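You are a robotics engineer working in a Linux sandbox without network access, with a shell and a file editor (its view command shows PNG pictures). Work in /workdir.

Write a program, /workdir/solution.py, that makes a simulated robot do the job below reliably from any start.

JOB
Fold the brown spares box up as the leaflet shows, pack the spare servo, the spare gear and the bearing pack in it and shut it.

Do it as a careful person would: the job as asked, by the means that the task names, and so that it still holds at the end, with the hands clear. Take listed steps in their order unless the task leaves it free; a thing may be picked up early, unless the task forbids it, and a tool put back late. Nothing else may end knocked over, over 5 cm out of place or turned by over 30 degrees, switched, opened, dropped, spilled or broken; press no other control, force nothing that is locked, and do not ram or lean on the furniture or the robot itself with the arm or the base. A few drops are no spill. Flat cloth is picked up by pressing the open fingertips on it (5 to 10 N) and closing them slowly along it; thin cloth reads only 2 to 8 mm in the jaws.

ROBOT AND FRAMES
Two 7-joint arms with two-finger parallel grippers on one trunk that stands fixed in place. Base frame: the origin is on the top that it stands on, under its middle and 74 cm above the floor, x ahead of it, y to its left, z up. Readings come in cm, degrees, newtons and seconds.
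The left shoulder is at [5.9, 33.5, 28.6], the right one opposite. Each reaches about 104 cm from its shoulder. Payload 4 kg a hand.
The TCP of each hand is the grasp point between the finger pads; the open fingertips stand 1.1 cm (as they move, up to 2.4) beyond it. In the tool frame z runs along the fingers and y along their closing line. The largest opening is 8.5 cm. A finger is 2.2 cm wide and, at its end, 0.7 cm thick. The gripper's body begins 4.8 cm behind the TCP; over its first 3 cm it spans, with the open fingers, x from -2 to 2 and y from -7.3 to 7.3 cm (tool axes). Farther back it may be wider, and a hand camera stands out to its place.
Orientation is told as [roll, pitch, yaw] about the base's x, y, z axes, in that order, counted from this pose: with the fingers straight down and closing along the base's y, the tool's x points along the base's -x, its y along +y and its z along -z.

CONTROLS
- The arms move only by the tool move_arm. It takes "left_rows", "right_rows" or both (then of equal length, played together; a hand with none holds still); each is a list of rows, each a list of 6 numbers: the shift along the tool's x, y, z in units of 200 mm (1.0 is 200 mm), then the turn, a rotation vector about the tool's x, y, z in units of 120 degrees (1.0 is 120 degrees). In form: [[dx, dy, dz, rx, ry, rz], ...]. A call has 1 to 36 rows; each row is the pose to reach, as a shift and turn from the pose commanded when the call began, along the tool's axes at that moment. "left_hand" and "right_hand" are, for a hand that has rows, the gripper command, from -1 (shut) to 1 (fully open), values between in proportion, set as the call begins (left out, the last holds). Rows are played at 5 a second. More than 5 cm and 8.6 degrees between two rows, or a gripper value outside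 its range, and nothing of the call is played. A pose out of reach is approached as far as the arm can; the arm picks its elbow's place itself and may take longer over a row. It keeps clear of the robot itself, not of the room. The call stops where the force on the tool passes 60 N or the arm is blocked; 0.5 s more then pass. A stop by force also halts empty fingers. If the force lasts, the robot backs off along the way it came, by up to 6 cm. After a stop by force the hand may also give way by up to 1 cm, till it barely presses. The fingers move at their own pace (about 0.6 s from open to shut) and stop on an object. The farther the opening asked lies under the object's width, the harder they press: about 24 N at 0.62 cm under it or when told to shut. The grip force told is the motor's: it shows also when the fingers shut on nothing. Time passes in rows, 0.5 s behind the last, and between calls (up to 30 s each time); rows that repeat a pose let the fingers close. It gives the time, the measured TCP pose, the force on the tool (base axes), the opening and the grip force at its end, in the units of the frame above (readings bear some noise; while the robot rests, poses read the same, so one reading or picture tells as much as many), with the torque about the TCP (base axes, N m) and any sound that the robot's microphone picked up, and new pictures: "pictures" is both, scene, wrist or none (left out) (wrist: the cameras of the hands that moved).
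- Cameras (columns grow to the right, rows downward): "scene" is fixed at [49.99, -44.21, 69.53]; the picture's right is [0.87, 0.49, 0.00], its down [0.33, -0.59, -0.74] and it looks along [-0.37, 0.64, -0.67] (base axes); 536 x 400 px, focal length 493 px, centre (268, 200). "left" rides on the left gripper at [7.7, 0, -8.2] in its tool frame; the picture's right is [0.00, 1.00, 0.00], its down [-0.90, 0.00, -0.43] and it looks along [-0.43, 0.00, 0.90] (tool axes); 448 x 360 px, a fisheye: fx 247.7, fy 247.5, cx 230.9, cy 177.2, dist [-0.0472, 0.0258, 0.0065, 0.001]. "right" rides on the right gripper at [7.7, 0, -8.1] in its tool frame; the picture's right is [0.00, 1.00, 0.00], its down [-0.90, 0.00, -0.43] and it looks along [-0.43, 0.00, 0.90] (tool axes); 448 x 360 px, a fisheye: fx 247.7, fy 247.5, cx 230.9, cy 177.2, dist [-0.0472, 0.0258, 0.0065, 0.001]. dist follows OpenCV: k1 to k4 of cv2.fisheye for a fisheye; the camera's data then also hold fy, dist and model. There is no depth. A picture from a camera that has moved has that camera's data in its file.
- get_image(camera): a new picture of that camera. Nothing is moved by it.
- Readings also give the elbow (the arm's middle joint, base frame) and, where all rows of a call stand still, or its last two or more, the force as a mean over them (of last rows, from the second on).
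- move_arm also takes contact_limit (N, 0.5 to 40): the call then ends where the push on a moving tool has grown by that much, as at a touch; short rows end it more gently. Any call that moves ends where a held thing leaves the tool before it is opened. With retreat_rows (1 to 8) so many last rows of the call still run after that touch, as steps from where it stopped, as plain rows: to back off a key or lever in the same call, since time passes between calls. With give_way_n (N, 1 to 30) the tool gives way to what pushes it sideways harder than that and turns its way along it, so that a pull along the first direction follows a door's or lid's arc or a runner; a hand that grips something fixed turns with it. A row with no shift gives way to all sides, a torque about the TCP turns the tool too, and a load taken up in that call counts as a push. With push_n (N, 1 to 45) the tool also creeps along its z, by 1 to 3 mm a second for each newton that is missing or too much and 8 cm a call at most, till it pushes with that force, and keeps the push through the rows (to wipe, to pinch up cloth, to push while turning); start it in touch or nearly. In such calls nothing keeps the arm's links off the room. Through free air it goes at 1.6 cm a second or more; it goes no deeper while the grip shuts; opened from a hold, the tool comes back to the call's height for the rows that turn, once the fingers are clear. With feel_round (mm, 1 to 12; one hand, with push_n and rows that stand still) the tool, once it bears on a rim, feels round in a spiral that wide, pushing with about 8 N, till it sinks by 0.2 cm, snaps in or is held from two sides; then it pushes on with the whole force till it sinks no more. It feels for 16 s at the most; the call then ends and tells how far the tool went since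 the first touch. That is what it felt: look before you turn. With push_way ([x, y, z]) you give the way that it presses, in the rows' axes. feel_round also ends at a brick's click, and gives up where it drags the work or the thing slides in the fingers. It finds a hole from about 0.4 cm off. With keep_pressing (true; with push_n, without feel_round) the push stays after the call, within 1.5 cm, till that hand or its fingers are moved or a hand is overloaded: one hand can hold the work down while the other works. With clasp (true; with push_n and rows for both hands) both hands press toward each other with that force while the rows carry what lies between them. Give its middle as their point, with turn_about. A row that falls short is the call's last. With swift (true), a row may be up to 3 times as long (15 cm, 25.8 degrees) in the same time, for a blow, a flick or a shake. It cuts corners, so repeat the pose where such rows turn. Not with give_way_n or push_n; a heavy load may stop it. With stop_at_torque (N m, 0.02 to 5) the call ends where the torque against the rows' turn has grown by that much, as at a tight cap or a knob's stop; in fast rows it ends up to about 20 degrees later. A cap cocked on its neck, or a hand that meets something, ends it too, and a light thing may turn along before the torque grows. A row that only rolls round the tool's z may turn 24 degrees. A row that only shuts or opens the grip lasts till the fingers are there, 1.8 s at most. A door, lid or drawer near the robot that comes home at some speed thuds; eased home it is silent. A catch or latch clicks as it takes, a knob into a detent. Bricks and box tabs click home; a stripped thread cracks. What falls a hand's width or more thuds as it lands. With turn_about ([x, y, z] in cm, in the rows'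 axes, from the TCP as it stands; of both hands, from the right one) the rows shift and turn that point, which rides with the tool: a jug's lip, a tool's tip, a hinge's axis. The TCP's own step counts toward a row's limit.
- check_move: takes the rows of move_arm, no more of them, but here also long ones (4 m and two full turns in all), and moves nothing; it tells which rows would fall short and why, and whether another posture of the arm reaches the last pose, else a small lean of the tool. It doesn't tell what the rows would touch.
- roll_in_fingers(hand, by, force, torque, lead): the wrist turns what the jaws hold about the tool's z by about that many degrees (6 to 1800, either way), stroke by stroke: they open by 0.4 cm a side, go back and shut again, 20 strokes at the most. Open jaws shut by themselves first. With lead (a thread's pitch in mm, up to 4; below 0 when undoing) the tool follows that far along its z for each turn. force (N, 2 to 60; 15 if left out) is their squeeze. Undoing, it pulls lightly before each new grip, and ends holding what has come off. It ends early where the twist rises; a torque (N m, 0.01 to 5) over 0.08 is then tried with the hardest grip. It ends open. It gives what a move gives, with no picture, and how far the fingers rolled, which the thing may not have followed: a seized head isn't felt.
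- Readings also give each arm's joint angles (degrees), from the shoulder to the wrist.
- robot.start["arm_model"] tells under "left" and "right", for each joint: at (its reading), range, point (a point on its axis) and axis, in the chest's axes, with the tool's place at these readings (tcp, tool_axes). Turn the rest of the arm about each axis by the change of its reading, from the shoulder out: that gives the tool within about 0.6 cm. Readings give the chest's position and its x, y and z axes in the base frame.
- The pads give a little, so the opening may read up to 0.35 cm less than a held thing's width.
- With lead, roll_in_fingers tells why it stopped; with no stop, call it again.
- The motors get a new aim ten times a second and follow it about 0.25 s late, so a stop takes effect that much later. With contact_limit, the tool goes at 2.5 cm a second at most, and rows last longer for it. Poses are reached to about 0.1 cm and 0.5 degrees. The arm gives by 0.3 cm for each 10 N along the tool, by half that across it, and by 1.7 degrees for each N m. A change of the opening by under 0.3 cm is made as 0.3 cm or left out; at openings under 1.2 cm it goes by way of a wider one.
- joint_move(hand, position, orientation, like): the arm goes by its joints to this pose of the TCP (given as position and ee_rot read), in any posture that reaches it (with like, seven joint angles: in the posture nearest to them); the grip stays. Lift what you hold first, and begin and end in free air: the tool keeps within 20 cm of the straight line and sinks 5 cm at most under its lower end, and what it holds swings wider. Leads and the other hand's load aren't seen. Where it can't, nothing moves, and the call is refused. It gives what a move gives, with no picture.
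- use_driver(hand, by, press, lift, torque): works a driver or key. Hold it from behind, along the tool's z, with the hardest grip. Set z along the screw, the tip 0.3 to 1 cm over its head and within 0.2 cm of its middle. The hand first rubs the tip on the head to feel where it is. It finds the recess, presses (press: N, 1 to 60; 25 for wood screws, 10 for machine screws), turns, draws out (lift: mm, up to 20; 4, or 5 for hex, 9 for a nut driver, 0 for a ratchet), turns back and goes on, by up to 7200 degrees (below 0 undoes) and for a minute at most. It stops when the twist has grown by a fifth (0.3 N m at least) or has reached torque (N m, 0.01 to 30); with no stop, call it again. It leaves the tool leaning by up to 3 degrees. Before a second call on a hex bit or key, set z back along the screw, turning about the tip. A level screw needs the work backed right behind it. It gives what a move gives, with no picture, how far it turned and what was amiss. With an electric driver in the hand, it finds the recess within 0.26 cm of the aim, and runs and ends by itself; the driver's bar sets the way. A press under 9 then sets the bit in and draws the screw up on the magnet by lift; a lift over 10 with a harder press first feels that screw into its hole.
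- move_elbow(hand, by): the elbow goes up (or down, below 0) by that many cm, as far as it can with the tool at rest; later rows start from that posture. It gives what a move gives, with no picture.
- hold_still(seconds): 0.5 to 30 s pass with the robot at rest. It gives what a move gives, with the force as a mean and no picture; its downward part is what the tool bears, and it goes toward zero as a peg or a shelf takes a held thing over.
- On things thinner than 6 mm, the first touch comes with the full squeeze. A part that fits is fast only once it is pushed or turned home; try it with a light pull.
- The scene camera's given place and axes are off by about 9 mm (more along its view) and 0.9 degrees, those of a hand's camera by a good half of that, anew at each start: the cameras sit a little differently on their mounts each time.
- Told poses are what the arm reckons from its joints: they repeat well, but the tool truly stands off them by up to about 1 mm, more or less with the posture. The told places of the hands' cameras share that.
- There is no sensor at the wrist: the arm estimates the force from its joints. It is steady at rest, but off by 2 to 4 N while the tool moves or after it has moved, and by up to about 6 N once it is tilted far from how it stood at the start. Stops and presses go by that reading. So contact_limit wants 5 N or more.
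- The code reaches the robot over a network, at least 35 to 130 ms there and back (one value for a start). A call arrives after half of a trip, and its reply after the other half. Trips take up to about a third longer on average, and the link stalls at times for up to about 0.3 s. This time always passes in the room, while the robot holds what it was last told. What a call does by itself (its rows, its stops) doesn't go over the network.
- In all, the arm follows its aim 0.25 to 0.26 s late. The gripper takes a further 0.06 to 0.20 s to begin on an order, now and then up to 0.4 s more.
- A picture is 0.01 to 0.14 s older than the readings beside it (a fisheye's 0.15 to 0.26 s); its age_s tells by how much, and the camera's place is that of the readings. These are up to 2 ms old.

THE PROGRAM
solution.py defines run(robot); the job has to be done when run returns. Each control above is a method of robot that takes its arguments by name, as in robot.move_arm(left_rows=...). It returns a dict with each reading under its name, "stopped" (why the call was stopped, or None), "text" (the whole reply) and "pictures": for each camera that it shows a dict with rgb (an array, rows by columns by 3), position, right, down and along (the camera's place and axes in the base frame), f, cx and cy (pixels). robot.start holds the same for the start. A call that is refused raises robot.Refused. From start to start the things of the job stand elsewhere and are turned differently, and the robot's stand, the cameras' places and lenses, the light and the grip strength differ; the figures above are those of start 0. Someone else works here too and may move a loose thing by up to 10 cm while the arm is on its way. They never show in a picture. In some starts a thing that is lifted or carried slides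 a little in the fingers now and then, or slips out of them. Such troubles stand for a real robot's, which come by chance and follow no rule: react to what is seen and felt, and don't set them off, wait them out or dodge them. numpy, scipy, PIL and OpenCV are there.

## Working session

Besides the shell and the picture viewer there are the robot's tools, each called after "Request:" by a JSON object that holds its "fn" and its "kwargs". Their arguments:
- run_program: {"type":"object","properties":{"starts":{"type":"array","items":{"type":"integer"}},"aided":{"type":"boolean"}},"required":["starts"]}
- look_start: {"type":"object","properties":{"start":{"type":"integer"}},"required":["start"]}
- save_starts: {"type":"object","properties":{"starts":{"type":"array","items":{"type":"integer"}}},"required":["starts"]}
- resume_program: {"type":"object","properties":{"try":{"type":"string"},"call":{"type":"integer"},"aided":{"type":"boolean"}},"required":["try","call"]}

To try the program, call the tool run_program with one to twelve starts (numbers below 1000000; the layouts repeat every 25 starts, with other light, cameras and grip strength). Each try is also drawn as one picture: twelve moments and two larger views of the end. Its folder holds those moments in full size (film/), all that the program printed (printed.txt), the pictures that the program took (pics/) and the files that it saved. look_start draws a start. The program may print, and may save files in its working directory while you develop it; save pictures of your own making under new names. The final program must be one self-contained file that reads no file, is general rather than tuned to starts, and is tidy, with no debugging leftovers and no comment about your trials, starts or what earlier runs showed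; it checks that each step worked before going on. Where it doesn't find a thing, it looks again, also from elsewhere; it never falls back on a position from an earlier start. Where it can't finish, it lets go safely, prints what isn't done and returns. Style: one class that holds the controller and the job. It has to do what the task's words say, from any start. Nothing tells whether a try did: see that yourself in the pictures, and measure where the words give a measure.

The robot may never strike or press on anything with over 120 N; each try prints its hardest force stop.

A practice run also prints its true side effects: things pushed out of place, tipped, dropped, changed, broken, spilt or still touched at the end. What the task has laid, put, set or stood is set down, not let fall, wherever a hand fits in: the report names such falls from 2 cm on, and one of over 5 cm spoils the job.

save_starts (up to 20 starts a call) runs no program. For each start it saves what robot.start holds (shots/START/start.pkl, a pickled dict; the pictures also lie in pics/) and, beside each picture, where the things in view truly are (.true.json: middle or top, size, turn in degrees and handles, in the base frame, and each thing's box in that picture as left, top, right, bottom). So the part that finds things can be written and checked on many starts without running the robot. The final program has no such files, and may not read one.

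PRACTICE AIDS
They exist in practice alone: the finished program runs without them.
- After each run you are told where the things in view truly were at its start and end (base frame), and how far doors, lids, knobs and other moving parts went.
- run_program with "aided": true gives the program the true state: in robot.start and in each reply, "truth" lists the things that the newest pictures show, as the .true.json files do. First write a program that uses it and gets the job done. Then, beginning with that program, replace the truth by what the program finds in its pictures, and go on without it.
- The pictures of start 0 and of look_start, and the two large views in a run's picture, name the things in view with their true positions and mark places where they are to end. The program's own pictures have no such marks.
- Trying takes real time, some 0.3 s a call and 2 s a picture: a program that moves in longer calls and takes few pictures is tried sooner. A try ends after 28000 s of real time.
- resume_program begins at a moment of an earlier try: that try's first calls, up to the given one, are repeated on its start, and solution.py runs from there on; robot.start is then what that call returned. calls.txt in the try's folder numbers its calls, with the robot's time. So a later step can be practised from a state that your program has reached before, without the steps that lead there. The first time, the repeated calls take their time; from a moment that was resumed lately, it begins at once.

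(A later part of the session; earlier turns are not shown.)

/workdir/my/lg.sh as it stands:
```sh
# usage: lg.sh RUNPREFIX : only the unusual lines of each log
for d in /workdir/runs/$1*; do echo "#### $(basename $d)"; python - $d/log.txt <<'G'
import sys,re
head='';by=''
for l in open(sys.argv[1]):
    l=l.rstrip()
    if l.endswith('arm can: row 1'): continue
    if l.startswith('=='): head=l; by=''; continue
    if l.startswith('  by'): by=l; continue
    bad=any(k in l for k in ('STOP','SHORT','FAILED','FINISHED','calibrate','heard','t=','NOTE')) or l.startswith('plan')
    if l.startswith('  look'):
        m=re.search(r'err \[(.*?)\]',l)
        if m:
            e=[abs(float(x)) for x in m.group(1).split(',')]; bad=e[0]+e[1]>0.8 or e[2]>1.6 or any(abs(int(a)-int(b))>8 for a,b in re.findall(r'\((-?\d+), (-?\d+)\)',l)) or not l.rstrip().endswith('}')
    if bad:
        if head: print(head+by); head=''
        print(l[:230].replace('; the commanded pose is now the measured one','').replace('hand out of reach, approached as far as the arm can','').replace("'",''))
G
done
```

Request:
{"fn": "run_program", "kwargs": {"starts": [33,46,48,49,25,27,39,47], "aided": true}}

```text
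start 33: the program ran to its end; ended at 1161 s after 630 calls; force stops 0; side effects: none; picture: runs/098_start33/film.png
truly, at the start (base frame, cm): brown spares box middle [25.0, 13.7, 0.2], turned 1.0 degrees; spare servo middle [29.3, -24.5, 1.0], turned -69.0 degrees; brown spares box inside top [25.0, 13.9, 0.3], turned 1.0 degrees; spare gear middle [24.6, -12.7, 1.0], turned 172.0 degrees; bearing pack middle [21.1, 67.6, 1.1], turned -98.0 degrees; brown spares box right front ear middle [37.3, 3.8, 0.2], turned to -0.0 degrees (shut 90.0, open 0.0); brown spares box right side middle [37.0, 14.0, 0.2], turned to 0.0 degrees (shut 90.0, open 0.0); brown spares box front wall middle [25.2, 3.6, 0.2], turned to -0.0 degrees (shut 90.0, open 0.0); brown spares box wall top middle [25.3, 0.9, 0.2], turned to -0.0 degrees (shut 90.0, open 0.0); brown spares box inner wall middle [25.4, -1.8, 0.2], turned to 0.0 degrees (shut 90.0, open 0.0); brown spares box right back ear middle [36.8, 24.0, 0.2], turned to 0.0 degrees (shut 90.0, open 0.0); brown spares box back wall middle [24.7, 23.8, 0.2], turned to -0.0 degrees (shut 90.0, open 0.0); brown spares box left front ear middle [13.2, 3.2, 0.2], turned to -0.0 degrees (shut 90.0, open 0.0); brown spares box left side middle [12.9, 13.4, 0.2], turned to 0.0 degrees (shut 90.0, open 0.0); brown spares box right lid wing middle [35.5, 33.9, 0.2], turned to 0.0 degrees (shut 90.0, open 0.0); brown spares box left back ear middle [12.7, 23.4, 0.2], turned to 0.0 degrees (shut 90.0, open 0.0)
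truly, at the end (base frame, cm): 
truly, parts that move: brown spares box right front ear turns from 90 (shut) to 0 (open) degrees: -0 at the start, -18.6 to 164 on the way, 89.6 at the end; brown spares box right side turns from 90 (shut) to 0 (open) degrees: 0 at the start, 0 to 142.7 on the way, 89.6 at the end; brown spares box front wall turns from 90 (shut) to 0 (open) degrees: -0 at the start, -0.7 to 92.1 on the way, 89.5 at the end; brown spares box wall top turns from 90 (shut) to 0 (open) degrees: -0 at the start, -1.3 to 85.4 on the way, 82.6 at the end; brown spares box inner wall turns from 90 (shut) to 0 (open) degrees: 0 at the start, 0 to 126.4 on the way, 96.6 at the end; brown spares box right back ear turns from 90 (shut) to 0 (open) degrees: 0 at the start, -18.5 to 155.2 on the way, 89.6 at the end; brown spares box back wall turns from 90 (shut) to 0 (open) degrees: -0 at the start, -0.1 to 90.6 on the way, 87.5 at the end; brown spares box left front ear turns from 90 (shut) to 0 (open) degrees: -0 at the start, -1.7 to 158.5 on the way, 89.6 at the end
FINISHED

start 46: the program ran to its end; ended at 2758 s after 1447 calls; force stops 0; side effects: none; picture: runs/098_start46/film.png
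truly, at the start (base frame, cm): brown spares box middle [19.6, -4.7, 0.2], turned -14.0 degrees; spare servo middle [21.2, -30.4, 1.0], turned 49.0 degrees; brown spares box inside top [19.6, -4.5, 0.3], turned -14.0 degrees; spare gear middle [0.6, -24.8, 1.0], turned 7.0 degrees; bearing pack middle [20.4, 36.5, 1.1], turned 2.0 degrees; brown spares box right lid wing middle [35.0, 12.1, 0.2], turned to 0.0 degrees (shut 90.0, open 0.0); brown spares box right back ear middle [33.7, 2.2, 0.2], turned to 0.0 degrees (shut 90.0, open 0.0); brown spares box right side middle [31.3, -7.5, 0.2], turned to 0.0 degrees (shut 90.0, open 0.0); brown spares box right front ear middle [28.9, -17.5, 0.2], turned to -0.0 degrees (shut 90.0, open 0.0); brown spares box lid middle [24.2, 14.4, 0.2], turned to -0.0 degrees (shut 90.0, open 0.0); brown spares box back wall middle [22.0, 5.1, 0.2], turned to -0.0 degrees (shut 90.0, open 0.0); brown spares box lid flap middle [26.4, 23.2, 0.2], turned to 0.0 degrees (shut 90.0, open 0.0)
truly, at the end (base frame, cm): brown spares box middle [24.1, 32.1, 0.2], turned -177.0 degrees; spare servo middle [21.2, -30.4, 1.0], turned 49.0 degrees; brown spares box inside top [24.1, 31.9, 0.3], turned -177.0 degrees; spare gear middle [0.6, -24.8, 1.0], turned 7.0 degrees; bearing pack middle [6.0, 50.0, 1.1], turned 60.0 degrees; box leaflet middle [-23.7, 8.5, 13.3], turned 88.0 degrees; brown spares box right back ear middle [17.5, 24.6, 2.6], turned to 94.3 degrees (shut 90.0, open 0.0); brown spares box right lid wing middle [14.1, 11.6, 0.2], turned to 0.3 degrees (shut 90.0, open 0.0); brown spares box right side middle [14.4, 31.6, 2.6], turned to 88.8 degrees (shut 90.0, open 0.0); brown spares box back wall middle [24.6,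 22.0, 0.2], turned to -0.0 degrees (shut 90.0, open 0.0); brown spares box lid middle [25.1, 12.5, 0.2], turned to 0.0 degrees (shut 90.0, open 0.0); brown spares box wall top middle [23.7, 39.4, 5.0], turned to 81.9 degrees (shut 90.0, open 0.0); brown spares box lid flap middle [25.6, 3.9, 1.5], turned to 43.0 degrees (shut 90.0, open 0.0); brown spares box inner wall middle [23.8, 39.0, 2.7], turned to 97.2 degrees (shut 90.0, open 0.0); brown spares box front wall middle [23.7, 39.7, 2.6], turned to 89.5 degrees (shut 90.0, open 0.0); brown spares box left back ear middle [31.4, 25.1, 2.5], turned to 90.1 degrees (shut 90.0, open 0.0)
truly, parts that move: brown spares box right lid wing turns from 90 (shut) to 0 (open) degrees: 0 at the start, 0 to 0.3 on the way, 0.3 at the end; brown spares box right back ear turns from 90 (shut) to 0 (open) degrees: 0 at the start, -14.3 to 158.8 on the way, 94.3 at the end; brown spares box right side turns from 90 (shut) to 0 (open) degrees: 0 at the start, 0 to 141.4 on the way, 88.8 at the end; brown spares box right front ear turns from 90 (shut) to 0 (open) degrees: -0 at the start, -14.4 to 160.2 on the way, 89.6 at the end; brown spares box lid turns from 90 (shut) to 0 (open) degrees: -0 at the start, -1 to 0.6 on the way, 0 at the end; brown spares box back wall turns from 90 (shut) to 0 (open) degrees: -0 at the start, -0.2 to 0.8 on the way, -0 at the end; brown spares box lid flap turns from 90 (shut) to 0 (open) degrees: 0 at the start, 0 to 104.9 on the way, 43 at the end; brown spares box left back ear turns from 90 (shut) to 0 (open) degrees: 0 at the start, -8.6 to 153.3 on the way, 90.1 at the end
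UNFINISHED Unfinished('the left lid wing did not stay folded') 1447 ['do_steps:2066']

start 48: the program ran to its end; ended at 1500 s after 850 calls; force stops 0; side effects: none; picture: runs/098_start48/film.png
truly, at the start (base frame, cm): brown spares box middle [10.7, 16.8, 0.2], turned -165.0 degrees; spare servo middle [17.4, 42.6, 1.0], turned 40.0 degrees; brown spares box inside top [10.8, 16.7, 0.3], turned -165.0 degrees; spare gear middle [15.3, 54.2, 1.0], turned 120.0 degrees; bearing pack middle [25.0, -17.1, 1.1], turned 173.0 degrees; box leaflet middle [41.9, 5.5, 13.3], turned -88.0 degrees; brown spares box left lid wing middle [26.7, 0.5, 0.2], turned to 0.0 degrees (shut 90.0, open 0.0); brown spares box left back ear middle [25.0, 10.4, 0.2], turned to 0.0 degrees (shut 90.0, open 0.0); brown spares box left side middle [22.4, 20.0, 0.2], turned to 0.0 degrees (shut 90.0, open 0.0); brown spares box lid middle [15.9, -2.1, 0.2], turned to 0.0 degrees (shut 90.0, open 0.0); brown spares box back wall middle [13.4, 7.1, 0.2], turned to -0.0 degrees (shut 90.0, open 0.0); brown spares box lid flap middle [18.4, -10.9, 0.2], turned to 0.0 degrees (shut 90.0, open 0.0); brown spares box left front ear middle [19.6, 29.9, 0.2], turned to -0.0 degrees (shut 90.0, open 0.0)
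truly, at the end (base frame, cm): box leaflet middle [41.9, 5.5, 13.3], turned -88.0 degrees
truly, parts that move: brown spares box left lid wing turns from 90 (shut) to 0 (open) degrees: 0 at the start, 0 to 160.1 on the way, 95.1 at the end; brown spares box left back ear turns from 90 (shut) to 0 (open) degrees: 0 at the start, -14.2 to 158.9 on the way, 89.4 at the end; brown spares box left side turns from 90 (shut) to 0 (open) degrees: 0 at the start, 0 to 141.4 on the way, 89.8 at the end; brown spares box lid turns from 90 (shut) to 0 (open) degrees: 0 at the start, -0.2 to 94.5 on the way, 94.5 at the end; brown spares box back wall turns from 90 (shut) to 0 (open) degrees: -0 at the start, -0.3 to 90.6 on the way, 87.5 at the end; brown spares box lid flap turns from 90 (shut) to 0 (open) degrees: 0 at the start, 0 to 98.2 on the way, 84.9 at the end; brown spares box left front ear turns from 90 (shut) to 0 (open) degrees: -0 at the start, -14.3 to 156.8 on the way, 89.6 at the end; brown spares box right lid wing turns from 90 (shut) to 0 (open) degrees: 0 at the start, 0 to 156.3 on the way, 92.8 at the end
FINISHED

start 49: the program ran to its end; ended at 1052 s after 591 calls; force stops 0; side effects: none; picture: runs/098_start49/film.png
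truly, at the start (base frame, cm): brown spares box middle [21.9, -30.2, 0.2], turned 3.0 degrees; spare servo middle [31.6, -60.2, 1.0], turned 152.0 degrees; brown spares box inside top [21.9, -30.0, 0.3], turned 3.0 degrees; spare gear middle [13.2, -70.6, 1.0], turned -74.0 degrees; bearing pack middle [6.4, 11.5, 1.1], turned 105.0 degrees; brown spares box right lid wing middle [32.0, -9.8, 0.2], turned to 0.0 degrees (shut 90.0, open 0.0); brown spares box lid flap middle [20.6, -1.5, 0.2], turned to 0.0 degrees (shut 90.0, open 0.0); brown spares box right back ear middle [33.5, -19.6, 0.2], turned to 0.0 degrees (shut 90.0, open 0.0); brown spares box lid middle [21.0, -10.6, 0.2], turned to 0.0 degrees (shut 90.0, open 0.0); brown spares box back wall middle [21.5, -20.1, 0.2], turned to -0.0 degrees (shut 90.0, open 0.0); brown spares box right front ear middle [34.5, -39.9, 0.2], turned to -0.0 degrees (shut 90.0, open 0.0); brown spares box right side middle [34.0, -29.6, 0.2], turned to 0.0 degrees (shut 90.0, open 0.0); brown spares box inner wall middle [22.7, -45.7, 0.2], turned to 0.0 degrees (shut 90.0, open 0.0); brown spares box left lid wing middle [10.0, -10.8, 0.2], turned to 0.0 degrees (shut 90.0, open 0.0); brown spares box wall top middle [22.5, -43.0, 0.2], turned to -0.0 degrees (shut 90.0, open 0.0); brown spares box front wall middle [22.4, -40.3, 0.2], turned to -0.0 degrees (shut 90.0, open 0.0)
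truly, at the end (base frame, cm): brown spares box middle [28.2, 12.1, 0.2], turned -177.0 degrees; spare servo middle [31.6, -60.2, 1.0], turned 152.0 degrees; brown spares box inside top [28.2, 11.9, 0.3], turned -177.0 degrees; spare gear middle [13.2, -70.6, 1.0], turned -74.0 degrees; bearing pack middle [2.0, 18.0, 1.1], turned -180.0 degrees; brown spares box lid middle [29.3, -7.5, 0.2], turned to 0.1 degrees (shut 90.0, open 0.0); brown spares box left lid wing middle [38.3, -7.3, 2.0], turned to 96.7 degrees (shut 90.0, open 0.0); brown spares box right lid wing middle [18.3, -8.4, 0.2], turned to 0.5 degrees (shut 90.0, open 0.0); brown spares box back wall middle [28.8, 2.0, 0.2], turned to -0.1 degrees (shut 90.0, open 0.0); brown spares box right back ear middle [21.6, 4.6, 2.6], turned to 94.3 degrees (shut 90.0, open 0.0); brown spares box lid flap middle [29.8, -16.6, 0.2], turned to 0.3 degrees (shut 90.0, open 0.0); brown spares box left back ear middle [35.6, 5.2, 2.6], turned to 90.2 degrees (shut 90.0, open 0.0); brown spares box right side middle [18.5, 11.6, 2.6], turned to 89.1 degrees (shut 90.0, open 0.0); brown spares box left side middle [37.9, 12.6, 2.6], turned to 89.1 degrees (shut 90.0, open 0.0); brown spares box wall top middle [27.8, 19.4, 5.0], turned to 87.4 degrees (shut 90.0, open 0.0); brown spares box inner wall middle [27.8, 19.1, 2.6], turned to 91.8 degrees (shut 90.0, open 0.0)
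truly, parts that move: brown spares box right lid wing turns from 90 (shut) to 0 (open) degrees: 0 at the start, 0 to 0.5 on the way, 0.5 at the end; brown spares box lid flap turns from 90 (shut) to 0 (open) degrees: 0 at the start, 0 to 0.3 on the way, 0.3 at the end; brown spares box right back ear turns from 90 (shut) to 0 (open) degrees: 0 at the start, -18 to 161.5 on the way, 94.3 at the end; brown spares box lid turns from 90 (shut) to 0 (open) degrees: 0 at the start, -0.5 to 1.2 on the way, 0.1 at the end; brown spares box back wall turns from 90 (shut) to 0 (open) degrees: -0 at the start, -0.2 to 0.7 on the way, -0.1 at the end; brown spares box right front ear turns from 90 (shut) to 0 (open) degrees: -0 at the start, -18 to 157.9 on the way, 89.6 at the end; brown spares box right side turns from 90 (shut) to 0 (open) degrees: 0 at the start, 0 to 142.5 on the way, 89.1 at the end; brown spares box inner wall turns from 90 (shut) to 0 (open) degrees: 0 at the start, 0 to 125.2 on the way, 91.8 at the end
UNFINISHED Unfinished('the left lid wing did not stay folded') 591 ['do_steps:2066']

start 25: the program ran to its end; ended at 1325 s after 771 calls; force stops 0; side effects: none; picture: runs/098_start25/film.png
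truly, at the start (base frame, cm): brown spares box middle [15.9, 13.5, 0.2], turned 9.0 degrees; spare servo middle [16.8, -14.1, 1.0], turned -32.0 degrees; brown spares box inside top [15.9, 13.7, 0.3], turned 9.0 degrees; spare gear middle [4.2, -11.8, 1.0], turned -132.0 degrees; bearing pack middle [17.8, 60.9, 1.1], turned -113.0 degrees; brown spares box right front ear middle [29.4, 5.3, 0.2], turned to -0.0 degrees (shut 90.0, open 0.0); brown spares box right side middle [27.8, 15.4, 0.2], turned to 0.0 degrees (shut 90.0, open 0.0); brown spares box wall top middle [17.9, 0.9, 0.2], turned to -0.0 degrees (shut 90.0, open 0.0); brown spares box front wall middle [17.5, 3.6, 0.2], turned to -0.0 degrees (shut 90.0, open 0.0); brown spares box inner wall middle [18.3, -1.8, 0.2], turned to 0.0 degrees (shut 90.0, open 0.0); brown spares box right back ear middle [26.2, 25.3, 0.2], turned to 0.0 degrees (shut 90.0, open 0.0); brown spares box back wall middle [14.3, 23.5, 0.2], turned to -0.0 degrees (shut 90.0, open 0.0); brown spares box left front ear middle [5.6, 1.6, 0.2], turned to -0.0 degrees (shut 90.0, open 0.0); brown spares box right lid wing middle [23.7, 34.9, 0.2], turned to 0.0 degrees (shut 90.0, open 0.0); brown spares box left side middle [4.0, 11.7, 0.2], turned to 0.0 degrees (shut 90.0, open 0.0)
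truly, at the end (base frame, cm): 
truly, parts that move: brown spares box right front ear turns from 90 (shut) to 0 (open) degrees: -0 at the start, -12.4 to 158.2 on the way, 89.6 at the end; brown spares box right side turns from 90 (shut) to 0 (open) degrees: 0 at the start, 0 to 140.5 on the way, 89.6 at the end; brown spares box wall top turns from 90 (shut) to 0 (open) degrees: -0 at the start, -2 to 81.1 on the way, 79.4 at the end; brown spares box front wall turns from 90 (shut) to 0 (open) degrees: -0 at the start, -0 to 91.2 on the way, 89.6 at the end; brown spares box inner wall turns from 90 (shut) to 0 (open) degrees: 0 at the start, 0 to 125.6 on the way, 101 at the end; brown spares box right back ear turns from 90 (shut) to 0 (open) degrees: 0 at the start, -12.3 to 154.3 on the way, 89.4 at the end; brown spares box back wall turns from 90 (shut) to 0 (open) degrees: -0 at the start, -0.2 to 90.6 on the way, 87.5 at the end; brown spares box left front ear turns from 90 (shut) to 0 (open) degrees: -0 at the start, -13.9 to 159.8 on the way, 89.7 at the end
FINISHED

start 27: the program ran to its end; ended at 1232 s after 725 calls; force stops 0; side effects: none; picture: runs/098_start27/film.png
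truly, at the start (base frame, cm): brown spares box middle [16.3, 16.1, 0.2], turned 176.0 degrees; spare servo middle [15.5, 42.8, 1.0], turned -163.0 degrees; brown spares box inside top [16.2, 15.9, 0.3], turned 176.0 degrees; spare gear middle [7.9, 56.5, 1.0], turned -140.0 degrees; bearing pack middle [16.5, -24.0, 1.1], turned -45.0 degrees; box leaflet middle [43.7, 15.3, 13.3], turned -103.0 degrees; brown spares box left back ear middle [27.6, 5.3, 0.2], turned to 0.0 degrees (shut 90.0, open 0.0); brown spares box left side middle [28.3, 15.3, 0.2], turned to 0.0 degrees (shut 90.0, open 0.0); brown spares box left lid wing middle [26.0, -4.5, 0.2], turned to 0.0 degrees (shut 90.0, open 0.0); brown spares box left front ear middle [28.9, 25.5, 0.2], turned to -0.0 degrees (shut 90.0, open 0.0); brown spares box back wall middle [15.6, 6.0, 0.2], turned to -0.0 degrees (shut 90.0, open 0.0); brown spares box lid middle [15.0, -3.5, 0.2], turned to 0.0 degrees (shut 90.0, open 0.0); brown spares box front wall middle [16.9, 26.1, 0.2], turned to -0.0 degrees (shut 90.0, open 0.0); brown spares box lid flap middle [14.4, -12.6, 0.2], turned to 0.0 degrees (shut 90.0, open 0.0); brown spares box wall top middle [17.1, 28.8, 0.2], turned to -0.0 degrees (shut 90.0, open 0.0); brown spares box inner wall middle [17.2, 31.5, 0.2], turned to 0.0 degrees (shut 90.0, open 0.0)
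truly, at the end (base frame, cm): box leaflet middle [43.7, 15.3, 13.3], turned -103.0 degrees
truly, parts that move: brown spares box left back ear turns from 90 (shut) to 0 (open) degrees: 0 at the start, -17.7 to 153 on the way, 89.4 at the end; brown spares box left side turns from 90 (shut) to 0 (open) degrees: 0 at the start, 0 to 142.4 on the way, 89.6 at the end; brown spares box left lid wing turns from 90 (shut) to 0 (open) degrees: 0 at the start, 0 to 159.7 on the way, 94.7 at the end; brown spares box left front ear turns from 90 (shut) to 0 (open) degrees: -0 at the start, -17.8 to 156.9 on the way, 89.6 at the end; brown spares box back wall turns from 90 (shut) to 0 (open) degrees: -0 at the start, -0.2 to 90.5 on the way, 87.5 at the end; brown spares box lid turns from 90 (shut) to 0 (open) degrees: 0 at the start, -0.2 to 94.6 on the way, 94.6 at the end; brown spares box front wall turns from 90 (shut) to 0 (open) degrees: -0 at the start, -0.6 to 91.9 on the way, 89.5 at the end; brown spares box lid flap turns from 90 (shut) to 0 (open) degrees: 0 at the start, 0 to 99.9 on the way, 84.2 at the end
FINISHED

start 39: the program ran to its end; ended at 1195 s after 720 calls; force stops 0; side effects: none; picture: runs/098_start39/film.png
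truly, at the start (base frame, cm): brown spares box middle [26.5, 35.7, 0.2], turned 123.0 degrees; spare servo middle [47.8, 50.7, 1.0], turned 21.0 degrees; brown spares box inside top [26.4, 35.6, 0.3], turned 123.0 degrees; spare gear middle [25.0, 57.5, 1.0], turned -45.0 degrees; bearing pack middle [3.2, -9.8, 1.1], turned 153.0 degrees; box leaflet middle [31.8, 1.8, 13.3], turned -149.0 degrees; brown spares box right front ear middle [28.7, 51.4, 0.2], turned to -0.0 degrees (shut 90.0, open 0.0); brown spares box inner wall middle [39.6, 44.1, 0.2], turned to 0.0 degrees (shut 90.0, open 0.0); brown spares box wall top middle [37.3, 42.6, 0.2], turned to -0.0 degrees (shut 90.0, open 0.0); brown spares box front wall middle [35.0, 41.1, 0.2], turned to -0.0 degrees (shut 90.0, open 0.0); brown spares box left back ear middle [24.6, 20.2, 0.2], turned to 0.0 degrees (shut 90.0, open 0.0); brown spares box left side middle [33.0, 25.6, 0.2], turned to 0.0 degrees (shut 90.0, open 0.0); brown spares box right side middle [20.0, 45.9, 0.2], turned to 0.0 degrees (shut 90.0, open 0.0); brown spares box left lid wing middle [15.7, 15.7, 0.2], turned to 0.0 degrees (shut 90.0, open 0.0); brown spares box left front ear middle [41.7, 31.1, 0.2], turned to -0.0 degrees (shut 90.0, open 0.0); brown spares box right back ear middle [11.6, 40.4, 0.2], turned to 0.0 degrees (shut 90.0, open 0.0)
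truly, at the end (base frame, cm): brown spares box inside top [27.3, 28.3, 0.3], turned -43.0 degrees; box leaflet middle [31.8, 1.8, 13.3], turned -149.0 degrees; brown spares box right side middle [34.2, 21.6, 2.6], turned to 89.6 degrees (shut 90.0, open 0.0); brown spares box wall top middle [22.1, 22.9, 5.0], turned to 76.8 degrees (shut 90.0, open 0.0); brown spares box right lid wing middle [34.0, 22.4, 2.9], turned to 95.9 degrees (shut 90.0, open 0.0)
truly, parts that move: brown spares box right front ear turns from 90 (shut) to 0 (open) degrees: -0 at the start, -9.4 to 157.9 on the way, 89.6 at the end; brown spares box inner wall turns from 90 (shut) to 0 (open) degrees: 0 at the start, 0 to 124.9 on the way, 102.5 at the end; brown spares box wall top turns from 90 (shut) to 0 (open) degrees: -0 at the start, -2.1 to 80.4 on the way, 76.8 at the end; brown spares box front wall turns from 90 (shut) to 0 (open) degrees: -0 at the start, -0.5 to 91.6 on the way, 89.6 at the end; brown spares box left back ear turns from 90 (shut) to 0 (open) degrees: 0 at the start, -17.3 to 157.3 on the way, 89.6 at the end; brown spares box left side turns from 90 (shut) to 0 (open) degrees: 0 at the start, 0 to 142.2 on the way, 89.6 at the end; brown spares box right side turns from 90 (shut) to 0 (open) degrees: 0 at the start, 0 to 139 on the way, 89.6 at the end; brown spares box left lid wing turns from 90 (shut) to 0 (open) degrees: 0 at the start, 0 to 157.6 on the way, 93.6 at the end
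FINISHED

start 47: the program ran to its end; ended at 1201 s after 682 calls; force stops 0; side effects: none; picture: runs/098_start47/film.png
truly, at the start (base frame, cm): brown spares box middle [25.5, -21.3, 0.2], turned 12.0 degrees; spare servo middle [25.2, -60.3, 1.0], turned 97.0 degrees; brown spares box inside top [25.4, -21.1, 0.3], turned 12.0 degrees; spare gear middle [26.5, -52.2, 1.0], turned 30.0 degrees; bearing pack middle [26.1, 18.0, 1.1], turned -119.0 degrees; brown spares box inner wall middle [28.7, -36.5, 0.2], turned to 0.0 degrees (shut 90.0, open 0.0); brown spares box wall top middle [28.1, -33.8, 0.2], turned to -0.0 degrees (shut 90.0, open 0.0); brown spares box right front ear middle [39.4, -28.8, 0.2], turned to -0.0 degrees (shut 90.0, open 0.0); brown spares box front wall middle [27.5, -31.1, 0.2], turned to -0.0 degrees (shut 90.0, open 0.0); brown spares box right back ear middle [35.2, -9.0, 0.2], turned to 0.0 degrees (shut 90.0, open 0.0); brown spares box right lid wing middle [32.1, 0.5, 0.2], turned to 0.0 degrees (shut 90.0, open 0.0); brown spares box right side middle [37.3, -18.8, 0.2], turned to 0.0 degrees (shut 90.0, open 0.0); brown spares box left front ear middle [15.8, -33.8, 0.2], turned to -0.0 degrees (shut 90.0, open 0.0)
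truly, at the end (base frame, cm): 
truly, parts that move: brown spares box inner wall turns from 90 (shut) to 0 (open) degrees: 0 at the start, 0 to 126.9 on the way, 100.2 at the end; brown spares box wall top turns from 90 (shut) to 0 (open) degrees: -0 at the start, -1.5 to 81.7 on the way, 79.1 at the end; brown spares box right front ear turns from 90 (shut) to 0 (open) degrees: -0 at the start, -14.8 to 163.7 on the way, 89.6 at the end; brown spares box front wall turns from 90 (shut) to 0 (open) degrees: -0 at the start, -0.7 to 92.5 on the way, 89.5 at the end; brown spares box right back ear turns from 90 (shut) to 0 (open) degrees: 0 at the start, -14.8 to 159.3 on the way, 89.6 at the end; brown spares box right lid wing turns from 90 (shut) to 0 (open) degrees: 0 at the start, 0 to 159.2 on the way, 94.5 at the end; brown spares box right side turns from 90 (shut) to 0 (open) degrees: 0 at the start, 0 to 141.6 on the way, 89.6 at the end; brown spares box left front ear turns from 90 (shut) to 0 (open) degrees: -0 at the start, -4.9 to 156.7 on the way, 89.6 at the end
FINISHED
```

```bash
cd /workdir; sh my/lg.sh 098 | grep -v -E "heard|FINISHED" | cut -c1-190 | head -120
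```

```text
#### 098_start25
plan [16. 13.  9.] 64s  | [22. 15.  9.] rs:3 ls:4 rfe:2 | [22.  1. -6.] rbe:7 lbe:1 | [22. 19. -6.] lfe:4 iw:5 fw:7 wt:7 rlw:6 lf:7 | [ 22. -11.  -6.] llw:5 bw:4 | [ 22. -20.  -6.] lid:9
== 409 wall top t=704  by right x 0.0 1.0 0.0 z 0.4 -0.0 -0.9 hold 1.0 3.5 2.9 z -0.4 -0.4 -0.8
== 530 left lid wing t=896  by right x -1.0 0.0 0.0 z 0.0 0.0 -1.0 hold 4.4 24.0 2.9 z -0.6 0.0 -0.8
  look 586 [ 22.5 -10.4  -5. ] err [0.03, 0.01, 0.33]  {wt: (90, 81), llw: (101, 95)}
== 586 back wall t=1000  by left x -0.0 -1.0 0.0 z -0.2 0.0 -1.0 hold 1.0 -1.0 2.9 z -0.4 0.4 -0.8
  look 615 [ 22.5 -10.3  -5. ] err [0.04, -0.12, 0.81]  {wt: (90, 81), bw: (35, 41), lid: (8, 0)}
== 656 pack spare gear
  NOTE seek 663 spare gear
== 733 lid t=1237  by left x 0.0 1.0 -0.3 z -0.0 -0.3 -1.0 hold 1.1 -4.8 6.9 z -0.5 0.4 -0.8
  look 766 [ 21.9 -19.8  -6. ] err [0.21, -0.14, 0.33]  {wt: (90, 79), iw: (90, 101), bw: (88, 88), lid: (89, 94)}
t=1324 calls=771 real=772
#### 098_start27
plan [ 16.  16. 176.] 49s  | [ 31. -26. 176.] ls:2 rs:6 lfe:1 lbe:6 rfe:1 | [ 28. -23. 221.] rbe:6 iw:3 fw:3 wt:8 lf:4 llw:7 rlw:6 bw:4 lid:8
  NOTE box moved 68 [ 10.8  -9.8 174.3] [ 10.2 -12.1 174.1]
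  NOTE box moved 106 [ 27.9 -25.1 173.3] [ 29.3 -25.7 175.3]
== 307 right back ear t=519  by right x 0.0 0.9 -0.5 z -0.0 -0.5 -0.9 hold -4.6 2.4 2.9 z 0.2 0.2 -0.9
  look 354 [  28.4  -23.1 -139. ] err [0.03, -0.05, 0.54]  {rbe: (100, 92), rs: (86, 76)}
== 354 inner wall t=595  by left x 0.0 1.0 0.0 z 0.0 0.0 -1.0 hold -0.6 5.1 2.9 z 0.2 -0.2 -0.9
  look 390 [  28.4  -23.1 -139. ] err [-0.04, -0.11, 0.45]  {iw: (68, 66), rs: (86, 76)}
== 390 front wall t=645
  look 401 [  28.4  -23.1 -139. ] err [-0.31, -0.21, 1.06]  {rs: (86, 76)}
  look 420 [  28.4  -23.1 -138. ] err [-0.22, -0.4, -0.02]  {fw: (46, 49), iw: (40, 34), rs: (86, 76)}
== 420 wall top t=688
  look 430 [  28.4  -23.1 -138. ] err [0.15, -0.56, 0.27]  {rs: (86, 76)}
== 687 lid t=1140  by right x 0.0 1.0 -0.3 z -0.0 -0.3 -1.0 hold -1.1 -4.8 6.9 z 0.5 0.4 -0.8
t=1232 calls=725 real=749
#### 098_start33
plan [25. 14.  2.] 65s  | [34.  3.  2.] rs:1 ls:2 rfe:0 rbe:4 lfe:1 lbe:1 iw:2 fw:3 wt:5 rlw:2 lf:5 llw:6 bw:4 lid:5
== 86 right side t=164  by left x 1.0 -0.0 0.0 z 0.0 0.0 -1.0 hold -4.4 -3.0 2.9 z 0.6 -0.0 -0.8
  look 124 [33.6  3.4  1. ] err [-0.05, 0.14, 0.18]  {rs: (76, 85)}
== 209 left front ear t=403  by right x 0.7 0.7 0.0 z 0.0 0.0 -1.0 hold 4.0 10.8 3.0 z -0.0 -0.3 -0.9
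  look 236 [33.7  3.5  1. ] err [-0.67, -0.08, -1.3]  {lfe: (90, 92), ls: (80, 70)}
== 326 wall top t=606  by right x -0.0 -1.0 0.0 z -0.2 0.0 -1.0 hold 0.0 5.9 3.0 z -0.0 -0.6 -0.8
  roll True peak 31 NOTE
== 591 lid t=1062  by left x 0.0 0.9 -0.5 z -0.0 -0.5 -0.9 hold -0.0 -4.8 7.2 z 0.0 0.5 -0.9
t=1161 calls=630 real=734
#### 098_start39
plan [ 27.  36. 122.] 29s  | [ 33.  36. 122.] rs:7 ls:6 lfe:4 lbe:6 rfe:4 | [27. 36.  2.] rbe:10 iw:3 fw:4 wt:7 | [ 27.  27. -43.] lf:5 rlw:7 llw:6 bw:5 lid:6
    39 STOP stopped in row 2 (left hand): the held thing left the tool
== 381 wall top t=628  by right x -0.0 -1.0 0.0 z 0.0 0.0 -1.0 hold 0.0 5.9 3.0 z -0.0 -0.6 -0.8
    426 STOP stopped in row 3 (right hand): the arm was blocked
  look 435 [26.6 35.8  2. ] err [0.01, -0.07, -0.77]  {iw: (72, 100), wt: (39, 79), fw: (97, 90), ls: (90, 89), rs: (89, 89), lfe: (101, 90)}
== 435 lid flap t=708
  look 444 [26.6 35.8  2. ] err [0.09, -0.39, -0.3]  {iw: (72, 100), wt: (39, 79)}
  look 487 [ 26.9  27.4 -43. ] err [-0.08, 0.16, -0.01]  {iw: (72, 100), wt: (39, 79), lf: (45, 45)}
== 487 right lid wing t=781  by right x -1.0 0.0 0.0 z 0.0 0.4 -0.9 hold -4.5 22.4 3.0 z -0.0 -0.6 -0.8
  look 526 [ 27.   27.5 -43. ] err [0.02, 0.01, 0.08]  {iw: (72, 100), wt: (39, 79), rlw: (97, 97)}
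== 526 left lid wing t=848  by left x -1.0 -0.0 -0.0 z 0.0 -0.2 -1.0 hold 3.6 17.4 2.9 z -0.2 0.2 -0.9
  look 560 [ 27.1  27.8 -43. ] err [0.05, -0.08, -0.1]  {iw: (72, 100), wt: (39, 79), llw: (90, 94)}
== 560 back wall t=912
  look 571 [ 27.1  27.8 -43. ] err [-0.24, 0.12, -0.74]  {iw: (72, 100), wt: (39, 79)}
  look 588 [ 27.1  28.  -43. ] err [-0.12, 0.24, 0.26]  {iw: (72, 100), wt: (39, 79), bw: (39, 42), lid: (8, 4)}
== 680 lid t=1104  by left x 0.0 0.9 -0.5 z -0.0 -0.5 -0.9 hold -0.0 -4.8 7.2 z 0.0 0.5 -0.9
  look 713 [ 27.2  28.2 -43. ] err [-0.14, 0.07, -0.23]  {iw: (72, 102), wt: (39, 77), bw: (87, 88), lid: (89, 94)}
t=1195 calls=720 real=757
#### 098_start46
  calibrate False [ 19.9  -4.5 -15.2] [ 19.6  -4.7 -14. ]
  calibrate False [ 19.6  -4.8 -14.6] [ 19.6  -4.7 -14. ]
  calibrate False [ 19.6  -4.9 -14.7] [ 19.6  -4.7 -14. ]
plan [ 20.  -5. -14.] 24s  | [ 24.   9. -14.] rs:2 ls:3 rfe:1 rbe:4 | [  26.   31. -179.] lbe:4 lfe:4 iw:5 fw:4 wt:5 lf:4 llw:2 rlw:3 | [  26.   19. -179.] bw:2 lid:8
== 102 right side t=195
  NOTE look took 31 calls
  NOTE look took 30 calls
== 200 left side t=412
  NOTE look took 31 calls
  NOTE look took 31 calls
== 294 right front ear t=625
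  NOTE look took 27 calls
  NOTE look took 28 calls
== 374 right back ear t=808
  NOTE look took 31 calls
  NOTE look took 31 calls
== 457 left back ear t=1008
  look 468 [ 23.7   7.5 -13. ] err [0.88, -0.19, -5.49]  {}
  NOTE look took 18 calls
  NOTE look took 13 calls
  NOTE look took 31 calls
  NOTE look took 34 calls
  NOTE look took 26 calls
    626 SHORT right : row 1 (row 1: the arm would meet the other arm; short by 3.3 cm and 6.0 degrees)
    NOTE gap 4.1 balls 28 25 model 6.2 j3 4.7 -15.9
  NOTE look took 29 calls
  NOTE look took 31 calls
== 713 left front ear t=1476
    714 SHORT right : row 1 (row 1: the arm would meet the other arm; short by 3.2 cm and 5.0 degrees)
    NOTE gap 2.8 balls 28 25 model 6.0 j3 7.3 -3.5
  NOTE look took 27 calls
  NOTE look took 27 calls
== 796 inner wall t=1644
    797 SHORT right : row 1 (row 1: the arm would meet the other arm; short by 3.7 cm and 5.0 degrees)
    NOTE gap 1.6 balls 28 25 model 6.4 j3 9.6 16.3
  NOTE look took 9 calls
  NOTE look took 9 calls
== 851 front wall t=1738
  NOTE look took 24 calls
  NOTE look took 13 calls
== 918 wall top t=1868
  NOTE look took 26 calls
  NOTE look took 26 calls
== 1017 lid flap t=2096
  NOTE look took 28 calls
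  NOTE look took 31 calls
== 1111 left lid wing t=2277
  NOTE box moved 1121 [  26.1   32.4 -179. ] [  29.    31.8 -178. ]
  look 1121 [  26.3   32.3 -179. ] err [2.71, -0.52, 0.97]  {}
  NOTE look took 21 calls
  look 1145 [  26.3   32.3 -179. ] err [2.79, 0.13, -0.06]  {}
  look 1157 [  26.    32.3 -179. ] err [2.76, -0.45, 0.92]  {}
  look 1163 [  26.    32.3 -179. ] err [2.76, -0.47, 0.86]  {}
  look 1172 [  26.    32.4 -180. ] err [2.92, -0.45, 0.77]  {}
  look 1178 [  26.    32.4 -180. ] err [2.82, -0.51, 1.14]  {}
  NOTE look took 13 calls
  look 1196 [  25.6   32.3 -179. ] err [2.7, 0.19, 0.24]  {}
  look 1206 [  25.6   32.3 -179. ] err [2.75, -0.27, 0.65]  {}
  edge False -1.61 lag 0.07 z -0.14 F 0.3 0.0 NOTE
  NOTE unlikely
  look 1226 [  25.6   32.3 -179. ] err [2.68, -0.38, 1.09]  {llw: (0, 0)}
  FAILED left lid wing
== 1226 left lid wing t=2424
```

```bash
cd /workdir && sh my/lg.sh 098 | grep -v -E "heard|FINISHED" | cut -c1-170 | sed -n '121,400p' | grep -v "look took" | awk 'NR>25' | head -70; head -30 runs/098_start46/log.txt | cut -c1-200
```

```text
t=2757 calls=1447 real=1755
#### 098_start47
plan [ 25. -21.  12.] 70s  | [31.  9. 12.] rs:2 ls:5 rfe:1 lfe:1 rbe:5 lbe:2 iw:2 fw:7 wt:6 rlw:5 lf:6 | [ 31. -12.  -3.] llw:3 bw:2 lid:6
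== 380 wall top t=661  by right x 0.0 1.0 0.0 z 0.4 -0.0 -0.9 hold 1.0 3.5 2.9 z -0.4 -0.4 -0.8
  roll True peak 35 NOTE
  look 429 [31.6  9.  10. ] err [0.14, -0.38, -0.39]  {wt: (90, 81), fw: (93, 90), rs: (90, 89), ls: (92, 89)}
== 429 right lid wing t=736  by left x 1.0 -0.0 -0.0 z -0.0 -0.2 -1.0 hold -3.6 17.4 2.9 z 0.2 0.2 -0.9
  look 466 [31.6  9.2 10. ] err [0.06, -0.1, 0.09]  {wt: (90, 81), rlw: (90, 96)}
== 466 lid flap t=810  by left x 0.0 1.0 -0.0 z -0.2 0.0 -1.0 hold -3.0 17.2 2.7 z 0.0 0.3 -0.9
  look 498 [31.7  9.5 10. ] err [-0.11, -0.01, -0.19]  {wt: (90, 81), lf: (43, 44)}
== 498 left lid wing t=860  by right x -1.0 0.0 0.0 z 0.0 0.0 -1.0 hold 4.4 24.0 2.9 z -0.6 0.0 -0.8
  look 554 [ 31.9 -12.3  -2. ] err [-0.15, -0.14, -0.48]  {wt: (90, 80), llw: (98, 93)}
== 554 back wall t=960  by left x -0.0 -1.0 0.0 z 0.0 0.0 -1.0 hold -2.0 -1.0 2.9 z -0.4 0.4 -0.8
  look 583 [ 31.9 -12.3  -2. ] err [-0.13, -0.08, -0.11]  {wt: (90, 80), lid: (10, 5), bw: (33, 37)}
== 644 lid t=1110
  look 653 [ 31.9 -12.3  -2. ] err [-0.11, -0.34, -0.79]  {wt: (90, 80)}
  look 676 [ 31.8 -12.9  -2. ] err [-0.05, -0.31, -0.1]  {iw: (90, 100), wt: (90, 79), lid: (93, 94), bw: (85, 88)}
t=1201 calls=682 real=732
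#### 098_start48
plan [  11.   17. -165.] 68s  | [   9.   14. -165.] ls:10 | [  32.  -34. -120.] rs:8 lfe:4 | [  23.  -37. -105.] rbe:8 lbe:5 | [  23.  -24. -165.] rfe:5 iw:4 | [  23.  -2
  NOTE unwind 24 left [-95.6, -36.2, -147.1, 70.4, -18.7, 78.6, -46.1] [ 69.4  33.2   0.   71.2   0.4  75.6 -62.6]
  NOTE unwind 59 left [-151.9, -16.3, -129.7, 104.0, -13.8, 66.1, 26.5] [ -8.   11.2   0.  105.1  -0.1  63.7   8. ]
== 132 right side t=261
  NOTE unwind 138 left [-24.5, -8.1, -147.5, 122.0, 18.8, 78.2, 34.9] [131.    6.6   0.  122.7  18.8  80.9  26.4]
    159 SHORT left : row 4 (row 4: joint 3, 6 at its end (1 is at the shoulder); short by 1.2 cm and 0.0 degrees)
  NOTE unwind 159 left [-113.5, -61.3, -175.4, 20.6, -3.4, 117.6, 2.8] [ 67.8  61.6   0.   20.2  -0.5 117.8  -0.6]
plan [  32.  -34. -120.] 13s  | [  30.  -30. -120.] rs:8 lfe:2 rbe:7 lbe:7 | [  23.  -22. -165.] rfe:3 iw:4 fw:7 | [  20.  -19. -150.] wt:11 llw:7 lf:5 rlw:7 bw:4 | [  23
plan [  30.  -30. -121.] 22s  | [  30.  -34. -121.] rs:8 lfe:2 rbe:7 | [  24.  -36. -106.] lbe:4 | [  24.  -27. -166.] rfe:8 iw:3 fw:6 | [  21.  -21. -151.] wt:9 llw:6 lf
== 307 left back ear t=590  by left x 0.7 -0.7 0.0 z 0.0 0.0 -1.0 hold 5.0 11.0 2.9 z -0.4 -0.4 -0.8
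  look 351 [  24.4  -35.8 -105. ] err [0.0, 0.01, -0.37]  {lbe: (92, 95), ls: (85, 76)}
== 351 right front ear t=663
  look 375 [  31.   -33.1 -128. ] err [0.16, 0.5, 1.33]  {ls: (85, 76)}
== 479 wall top t=854  by left x -0.0 -1.0 -0.0 z 0.4 -0.0 -0.9 hold 0.0 5.9 3.0 z -0.0 -0.6 -0.8
== 707 pack spare servo
  NOTE nudge 738 spare servo [18. 50. 37.] -> [26.2 52.5 43.9] True ([26.1, 52.7, 1.0], 0)
== 811 lid t=1397  by right x 0.0 0.9 -0.5 z -0.0 -0.5 -0.9 hold -0.0 -4.8 7.2 z 0.0 0.5 -0.9
t=1500 calls=850 real=925
#### 098_start49
plan [ 22. -30.   3.] 68s  | [ 28. -11.   3.] rs:3 ls:2 rbe:2 rfe:1 lbe:7 | [  28.   12. -177.] lfe:1 iw:6 fw:4 wt:3 llw:2 lf:6 rlw:3 bw:4 lid:7
== 418 wall top t=710
  NOTE unwind 419 right [80.4, 11.6, 44.0, 119.9, 123.0, -44.4, -175.4] [ 43.3  10.    0.  118.8 -47.6  36.5  -4.6]
== 467 left lid wing t=799  by right x -1.0 0.0 0.0 z 0.0 0.0 -1.0 hold 4.4 24.0 2.9 z -0.6 0.0 -0.8
  look 505 [  28.2   12.2 -177. ] err [0.1, -0.04, 0.25]  {llw: (36, 97)}
  FAILED left lid wing
== 505 left lid wing t=879  by right x -1.0 -0.0 -0.0 z 0.0 -0.2 -1.0 hold 3.8 18.0 2.9 z -0.3 0.0 -0.9
  look 532 [  28.2   12.1 -177. ] err [0.1, 0.01, 0.12]  {llw: (34, 97)}
  FAILED left lid wing
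== 532 left lid wing t=929  by right x -1.0 0.0 0.0 z 0.0 0.0 -1.0 hold 4.4 24.0 2.9 z -0.6 0.0 -0.8
  look 558 [  28.2   12.1 -177. ] err [0.09, -0.02, 0.32]  {llw: (36, 97)}
  FAILED left lid wing
== 558 left lid wing t=979  by left x -1.0 0.0 0.0 z 0.0 0.2 -1.0 hold 4.0 17.0 2.9 z -0.4 0.4 -0.8
  look 591 [  28.2   12.1 -177. ] err [0.06, -0.1, 0.47]  {llw: (34, 97)}
  FAILED left lid wing
t=1052 calls=591 real=654
  calibrate False [ 19.9  -4.5 -15.2] [ 19.6  -4.7 -14. ]
  calibrate False [ 19.6  -4.8 -14.6] [ 19.6  -4.7 -14. ]
  calibrate False [ 19.6  -4.9 -14.7] [ 19.6  -4.7 -14. ]
plan [ 20.  -5. -14.] 24s  | [ 24.   9. -14.] rs:2 ls:3 rfe:1 rbe:4 | [  26.   31. -179.] lbe:4 lfe:4 iw:5 fw:4 wt:5 lf:4 llw:2 rlw:3 | [  26.   19. -179.] bw:2 lid:8
  carry 46 bearing pack [21. 37.  3.] -> [ 5.9 49.9 59.7] True ([6.0, 50.0, 1.1], 0)
  tow 63 [ 20.  -5. -14.] -> [ 23.8   7.3 -13.9] goal [ 24.   9. -14.]
== 102 right side t=195
  NOTE look took 31 calls
  by left x 1.0 -0.0 0.0 z 0.0 0.0 -1.0 hold -5.3 0.0 2.9 z 0.3 -0.0 -0.9
  hold [-0.0, 0.14] [  0.5 -11.7  38.2] 
  edge True -0.25 lag 1.03 z 0.23 F 13.4 -2.8 
  NOTE look took 30 calls
  look 200 [ 23.5   7.4 -14. ] err [0.13, 0.05, 0.05]  {'rs': (84, 84)}
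== 200 left side t=412
  NOTE look took 31 calls
  by right x -1.0 0.0 0.0 z 0.0 0.0 -1.0 hold 4.0 4.0 2.9 z -0.4 -0.4 -0.8
  hold [0.02, 0.05] [-5.1  2.6 39.1] 
  edge True 0.01 lag 0.78 z 0.07 F 13.2 5.2 
  NOTE look took 31 calls
  look 294 [ 23.7   7.4 -13. ] err [0.09, 0.0, -0.51]  {'ls': (82, 82)}
== 294 right front ear t=625
  NOTE look took 27 calls
  by right x 0.7 0.7 0.0 z 0.0 0.0 -1.0 hold -3.0 11.0 2.9 z -0.4 -0.4 -0.8
  hold [0.04, 0.04] [-0.8  1.5 37.3] 
  NOTE look took 28 calls
  look 374 [ 23.6   7.4 -13. ] err [0.17, 0.01, -0.56]  {'rfe': (98, 96)}
== 374 right back ear t=808
  NOTE look took 31 calls
  by left x 1.0 -0.0 0.0 z -0.0 -0.3 -1.0 hold -4.6 2.4 2.9 z 0.2 0.2 -0.9
  hold [0.01, 0.04] [ -0.5 -11.5  37.5] 
```

```bash
cd /workdir && tail -42 runs/098_start49/log.txt | cut -c1-190
```

```text
  by left x -0.7 0.7 0.0 z 0.0 0.0 -1.0 hold 3.4 10.6 2.9 z 0.2 -0.2 -0.9
  hold [-0.01, 0.01] [ 2.9  6.3 36.6] 
  look 355 [  28.1   11.9 -177. ] err [-0.02, -0.08, 0.28]  {'lfe': (96, 95)}
== 355 inner wall t=614
  by left x -0.0 -1.0 -0.0 z 0.2 0.0 -1.0 hold -0.6 5.1 2.9 z 0.2 -0.2 -0.9
  hold [-0.06, -0.02] [ 5.   9.9 38.6] 
  edge True 0.11 lag 0.48 z -0.02 F 13.9 5.7 
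  look 388 [  28.2   11.9 -177. ] err [-0.08, -0.05, 0.34]  {'iw': (70, 69)}
== 388 front wall t=661
  by left x -1.0 0.0 -0.2 z 0.2 -0.0 -1.0 hold 0.0 5.4 2.6 z -0.0 -0.6 -0.8
  hold [0.01, 0.01] [ 4.2 10.5 38.2] 
  look 418 [  28.2   12.  -177. ] err [-0.05, 0.05, 0.32]  {'iw': (37, 34), 'fw': (49, 50)}
== 418 wall top t=710
  NOTE unwind 419 right [80.4, 11.6, 44.0, 119.9, 123.0, -44.4, -175.4] [ 43.3  10.    0.  118.8 -47.6  36.5  -4.6]
  by left x -0.0 -1.0 -0.0 z 0.2 -0.0 -1.0 hold 0.0 5.9 3.0 z -0.0 -0.6 -0.8
  hold [0.02, -0.03] [ 4.  11.6 45.3] 
  roll True peak 10 
    456 heard: click, click
  look 467 [  28.3   12.3 -177. ] err [0.08, -0.03, 0.2]  {'rs': (89, 89), 'fw': (85, 89), 'ls': (89, 89)}
== 467 left lid wing t=799
  by right x -1.0 0.0 0.0 z 0.0 0.0 -1.0 hold 4.4 24.0 2.9 z -0.6 0.0 -0.8
  hold [0.0, 0.04] [ 6.1 -9.9 38.3] 
  edge True -0.23 lag 0.88 z 0.09 F 13.0 0.6 
  look 505 [  28.2   12.2 -177. ] err [0.1, -0.04, 0.25]  {'llw': (36, 97)}
  FAILED left lid wing
== 505 left lid wing t=879
  by right x -1.0 -0.0 -0.0 z 0.0 -0.2 -1.0 hold 3.8 18.0 2.9 z -0.3 0.0 -0.9
  hold [-0.0, -0.01] [ 4.  -9.  37.7] 
  look 532 [  28.2   12.1 -177. ] err [0.1, 0.01, 0.12]  {'llw': (34, 97)}
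  FAILED left lid wing
== 532 left lid wing t=929
  by right x -1.0 0.0 0.0 z 0.0 0.0 -1.0 hold 4.4 24.0 2.9 z -0.6 0.0 -0.8
  hold [0.02, 0.03] [  5.8 -10.3  38.7] 
  look 558 [  28.2   12.1 -177. ] err [0.09, -0.02, 0.32]  {'llw': (36, 97)}
  FAILED left lid wing
== 558 left lid wing t=979
  by left x -1.0 0.0 0.0 z 0.0 0.2 -1.0 hold 4.0 17.0 2.9 z -0.4 0.4 -0.8
  hold [0.02, -0.03] [ 3.7  2.2 37.9] 
  look 591 [  28.2   12.1 -177. ] err [0.06, -0.1, 0.47]  {'llw': (34, 97)}
  FAILED left lid wing
UNFINISHED Unfinished('the left lid wing did not stay folded') 591 ['do_steps:2066']
t=1052 calls=591 real=654
```

```bash
cd /workdir && ls runs/098_start46/pics | head -30 | tr '\n' ' '; echo; ls runs/098_start49/pics | grep png | tail -24 | tr '\n' ' '; cat my/tile.py; ls my; ls runs/098_start49
```

```text
000_left.json 000_left.png 000_right.json 000_right.png 000_scene.json 000_scene.png 005_left.json 005_left.png 006_right.json 006_right.png 012_left.json 012_left.png 013_right.json 013_right.png 014_scene.json 014_scene.png 019_left.json 019_left.png 025_left.json 025_left.png 031_left.json 031_left.png 037_left.json 037_left.png 055_left.json 055_left.png 056_right.json 056_right.png 057_scene.json 057_scene.png 
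510_left.png 511_right.png 512_scene.png 537_left.png 538_right.png 539_scene.png 546_left.png 547_right.png 548_scene.png 564_left.png 565_right.png 566_scene.png 572_left.png 573_right.png 574_scene.png 590_left.png 591_right.png 592_scene.png 604_left.png 605_right.png 606_scene.png 623_left.png 624_right.png 625_scene.png import sys,cv2,numpy as np,glob
run=sys.argv[1]; cols=int(sys.argv[2]); ims=[]
for n in sys.argv[3:]:
    f=glob.glob(f'runs/{run}/pics/{n}*.png')[0]; im=cv2.imread(f); im=cv2.resize(im,(536,400)); cv2.putText(im,n,(5,20),0,0.6,(0,0,255),2); ims.append(im)
while len(ims)%cols: ims.append(ims[0]*0)
cv2.imwrite('my/m.png',np.vstack([np.hstack(ims[i:i+cols]) for i in range(0,len(ims),cols)]))
after.txt
before.txt
blobs.pkl
dev.py
e1.py
e10.py
e11.py
e12.py
e13.py
e14.py
e15.py
e16.py
e17.py
e18.py
e19.py
e2.py
e20.py
e21.py
e22.py
e23.py
e24.py
e25.py
e26.py
e27.py
e28.py
e29.py
e3.py
e30.py
e31.py
e32.py
e33.py
e34.py
e35.py
e36.py
e37.py
e38.py
e4.py
e5.py
e6.py
e7.py
e8.py
e9.py
ed.py
g1.py
hands.png
jt.py
jv.py
last.sh
lay.py
leafA.png
leafB.png
lg.sh
lib0.py
m.png
m2.png
mk.sh
mock.py
mont.py
o0.png
o1.png
o1.txt
o2.png
o2.txt
off.py
orthoall.png
p1.py
p2.py
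p3.py
s10.py
scenes.png
scenes2.png
src_081
src_093
src_old
t1.py
t2.py
t3.py
t4.py
t5.py
t6.py
t7.py
t8.py
t9.py
tile.py
v1.py
v10.py
v11.py
v12.py
v13.py
v14.py
v15.py
v16.py
v2.py
v3.py
v5.py
v6.py
v7.py
v8.py
v9.py
world.pkl
x1.py
x2.py
x3.py
x4.py
x5.py
x6.py
x7.py
x8.py
x9.py
y1.py
y2.py
y3.py
calls.txt
film
film.png
log.txt
pics
printed.txt
rec.pkl
solution.py
states.pkl
```

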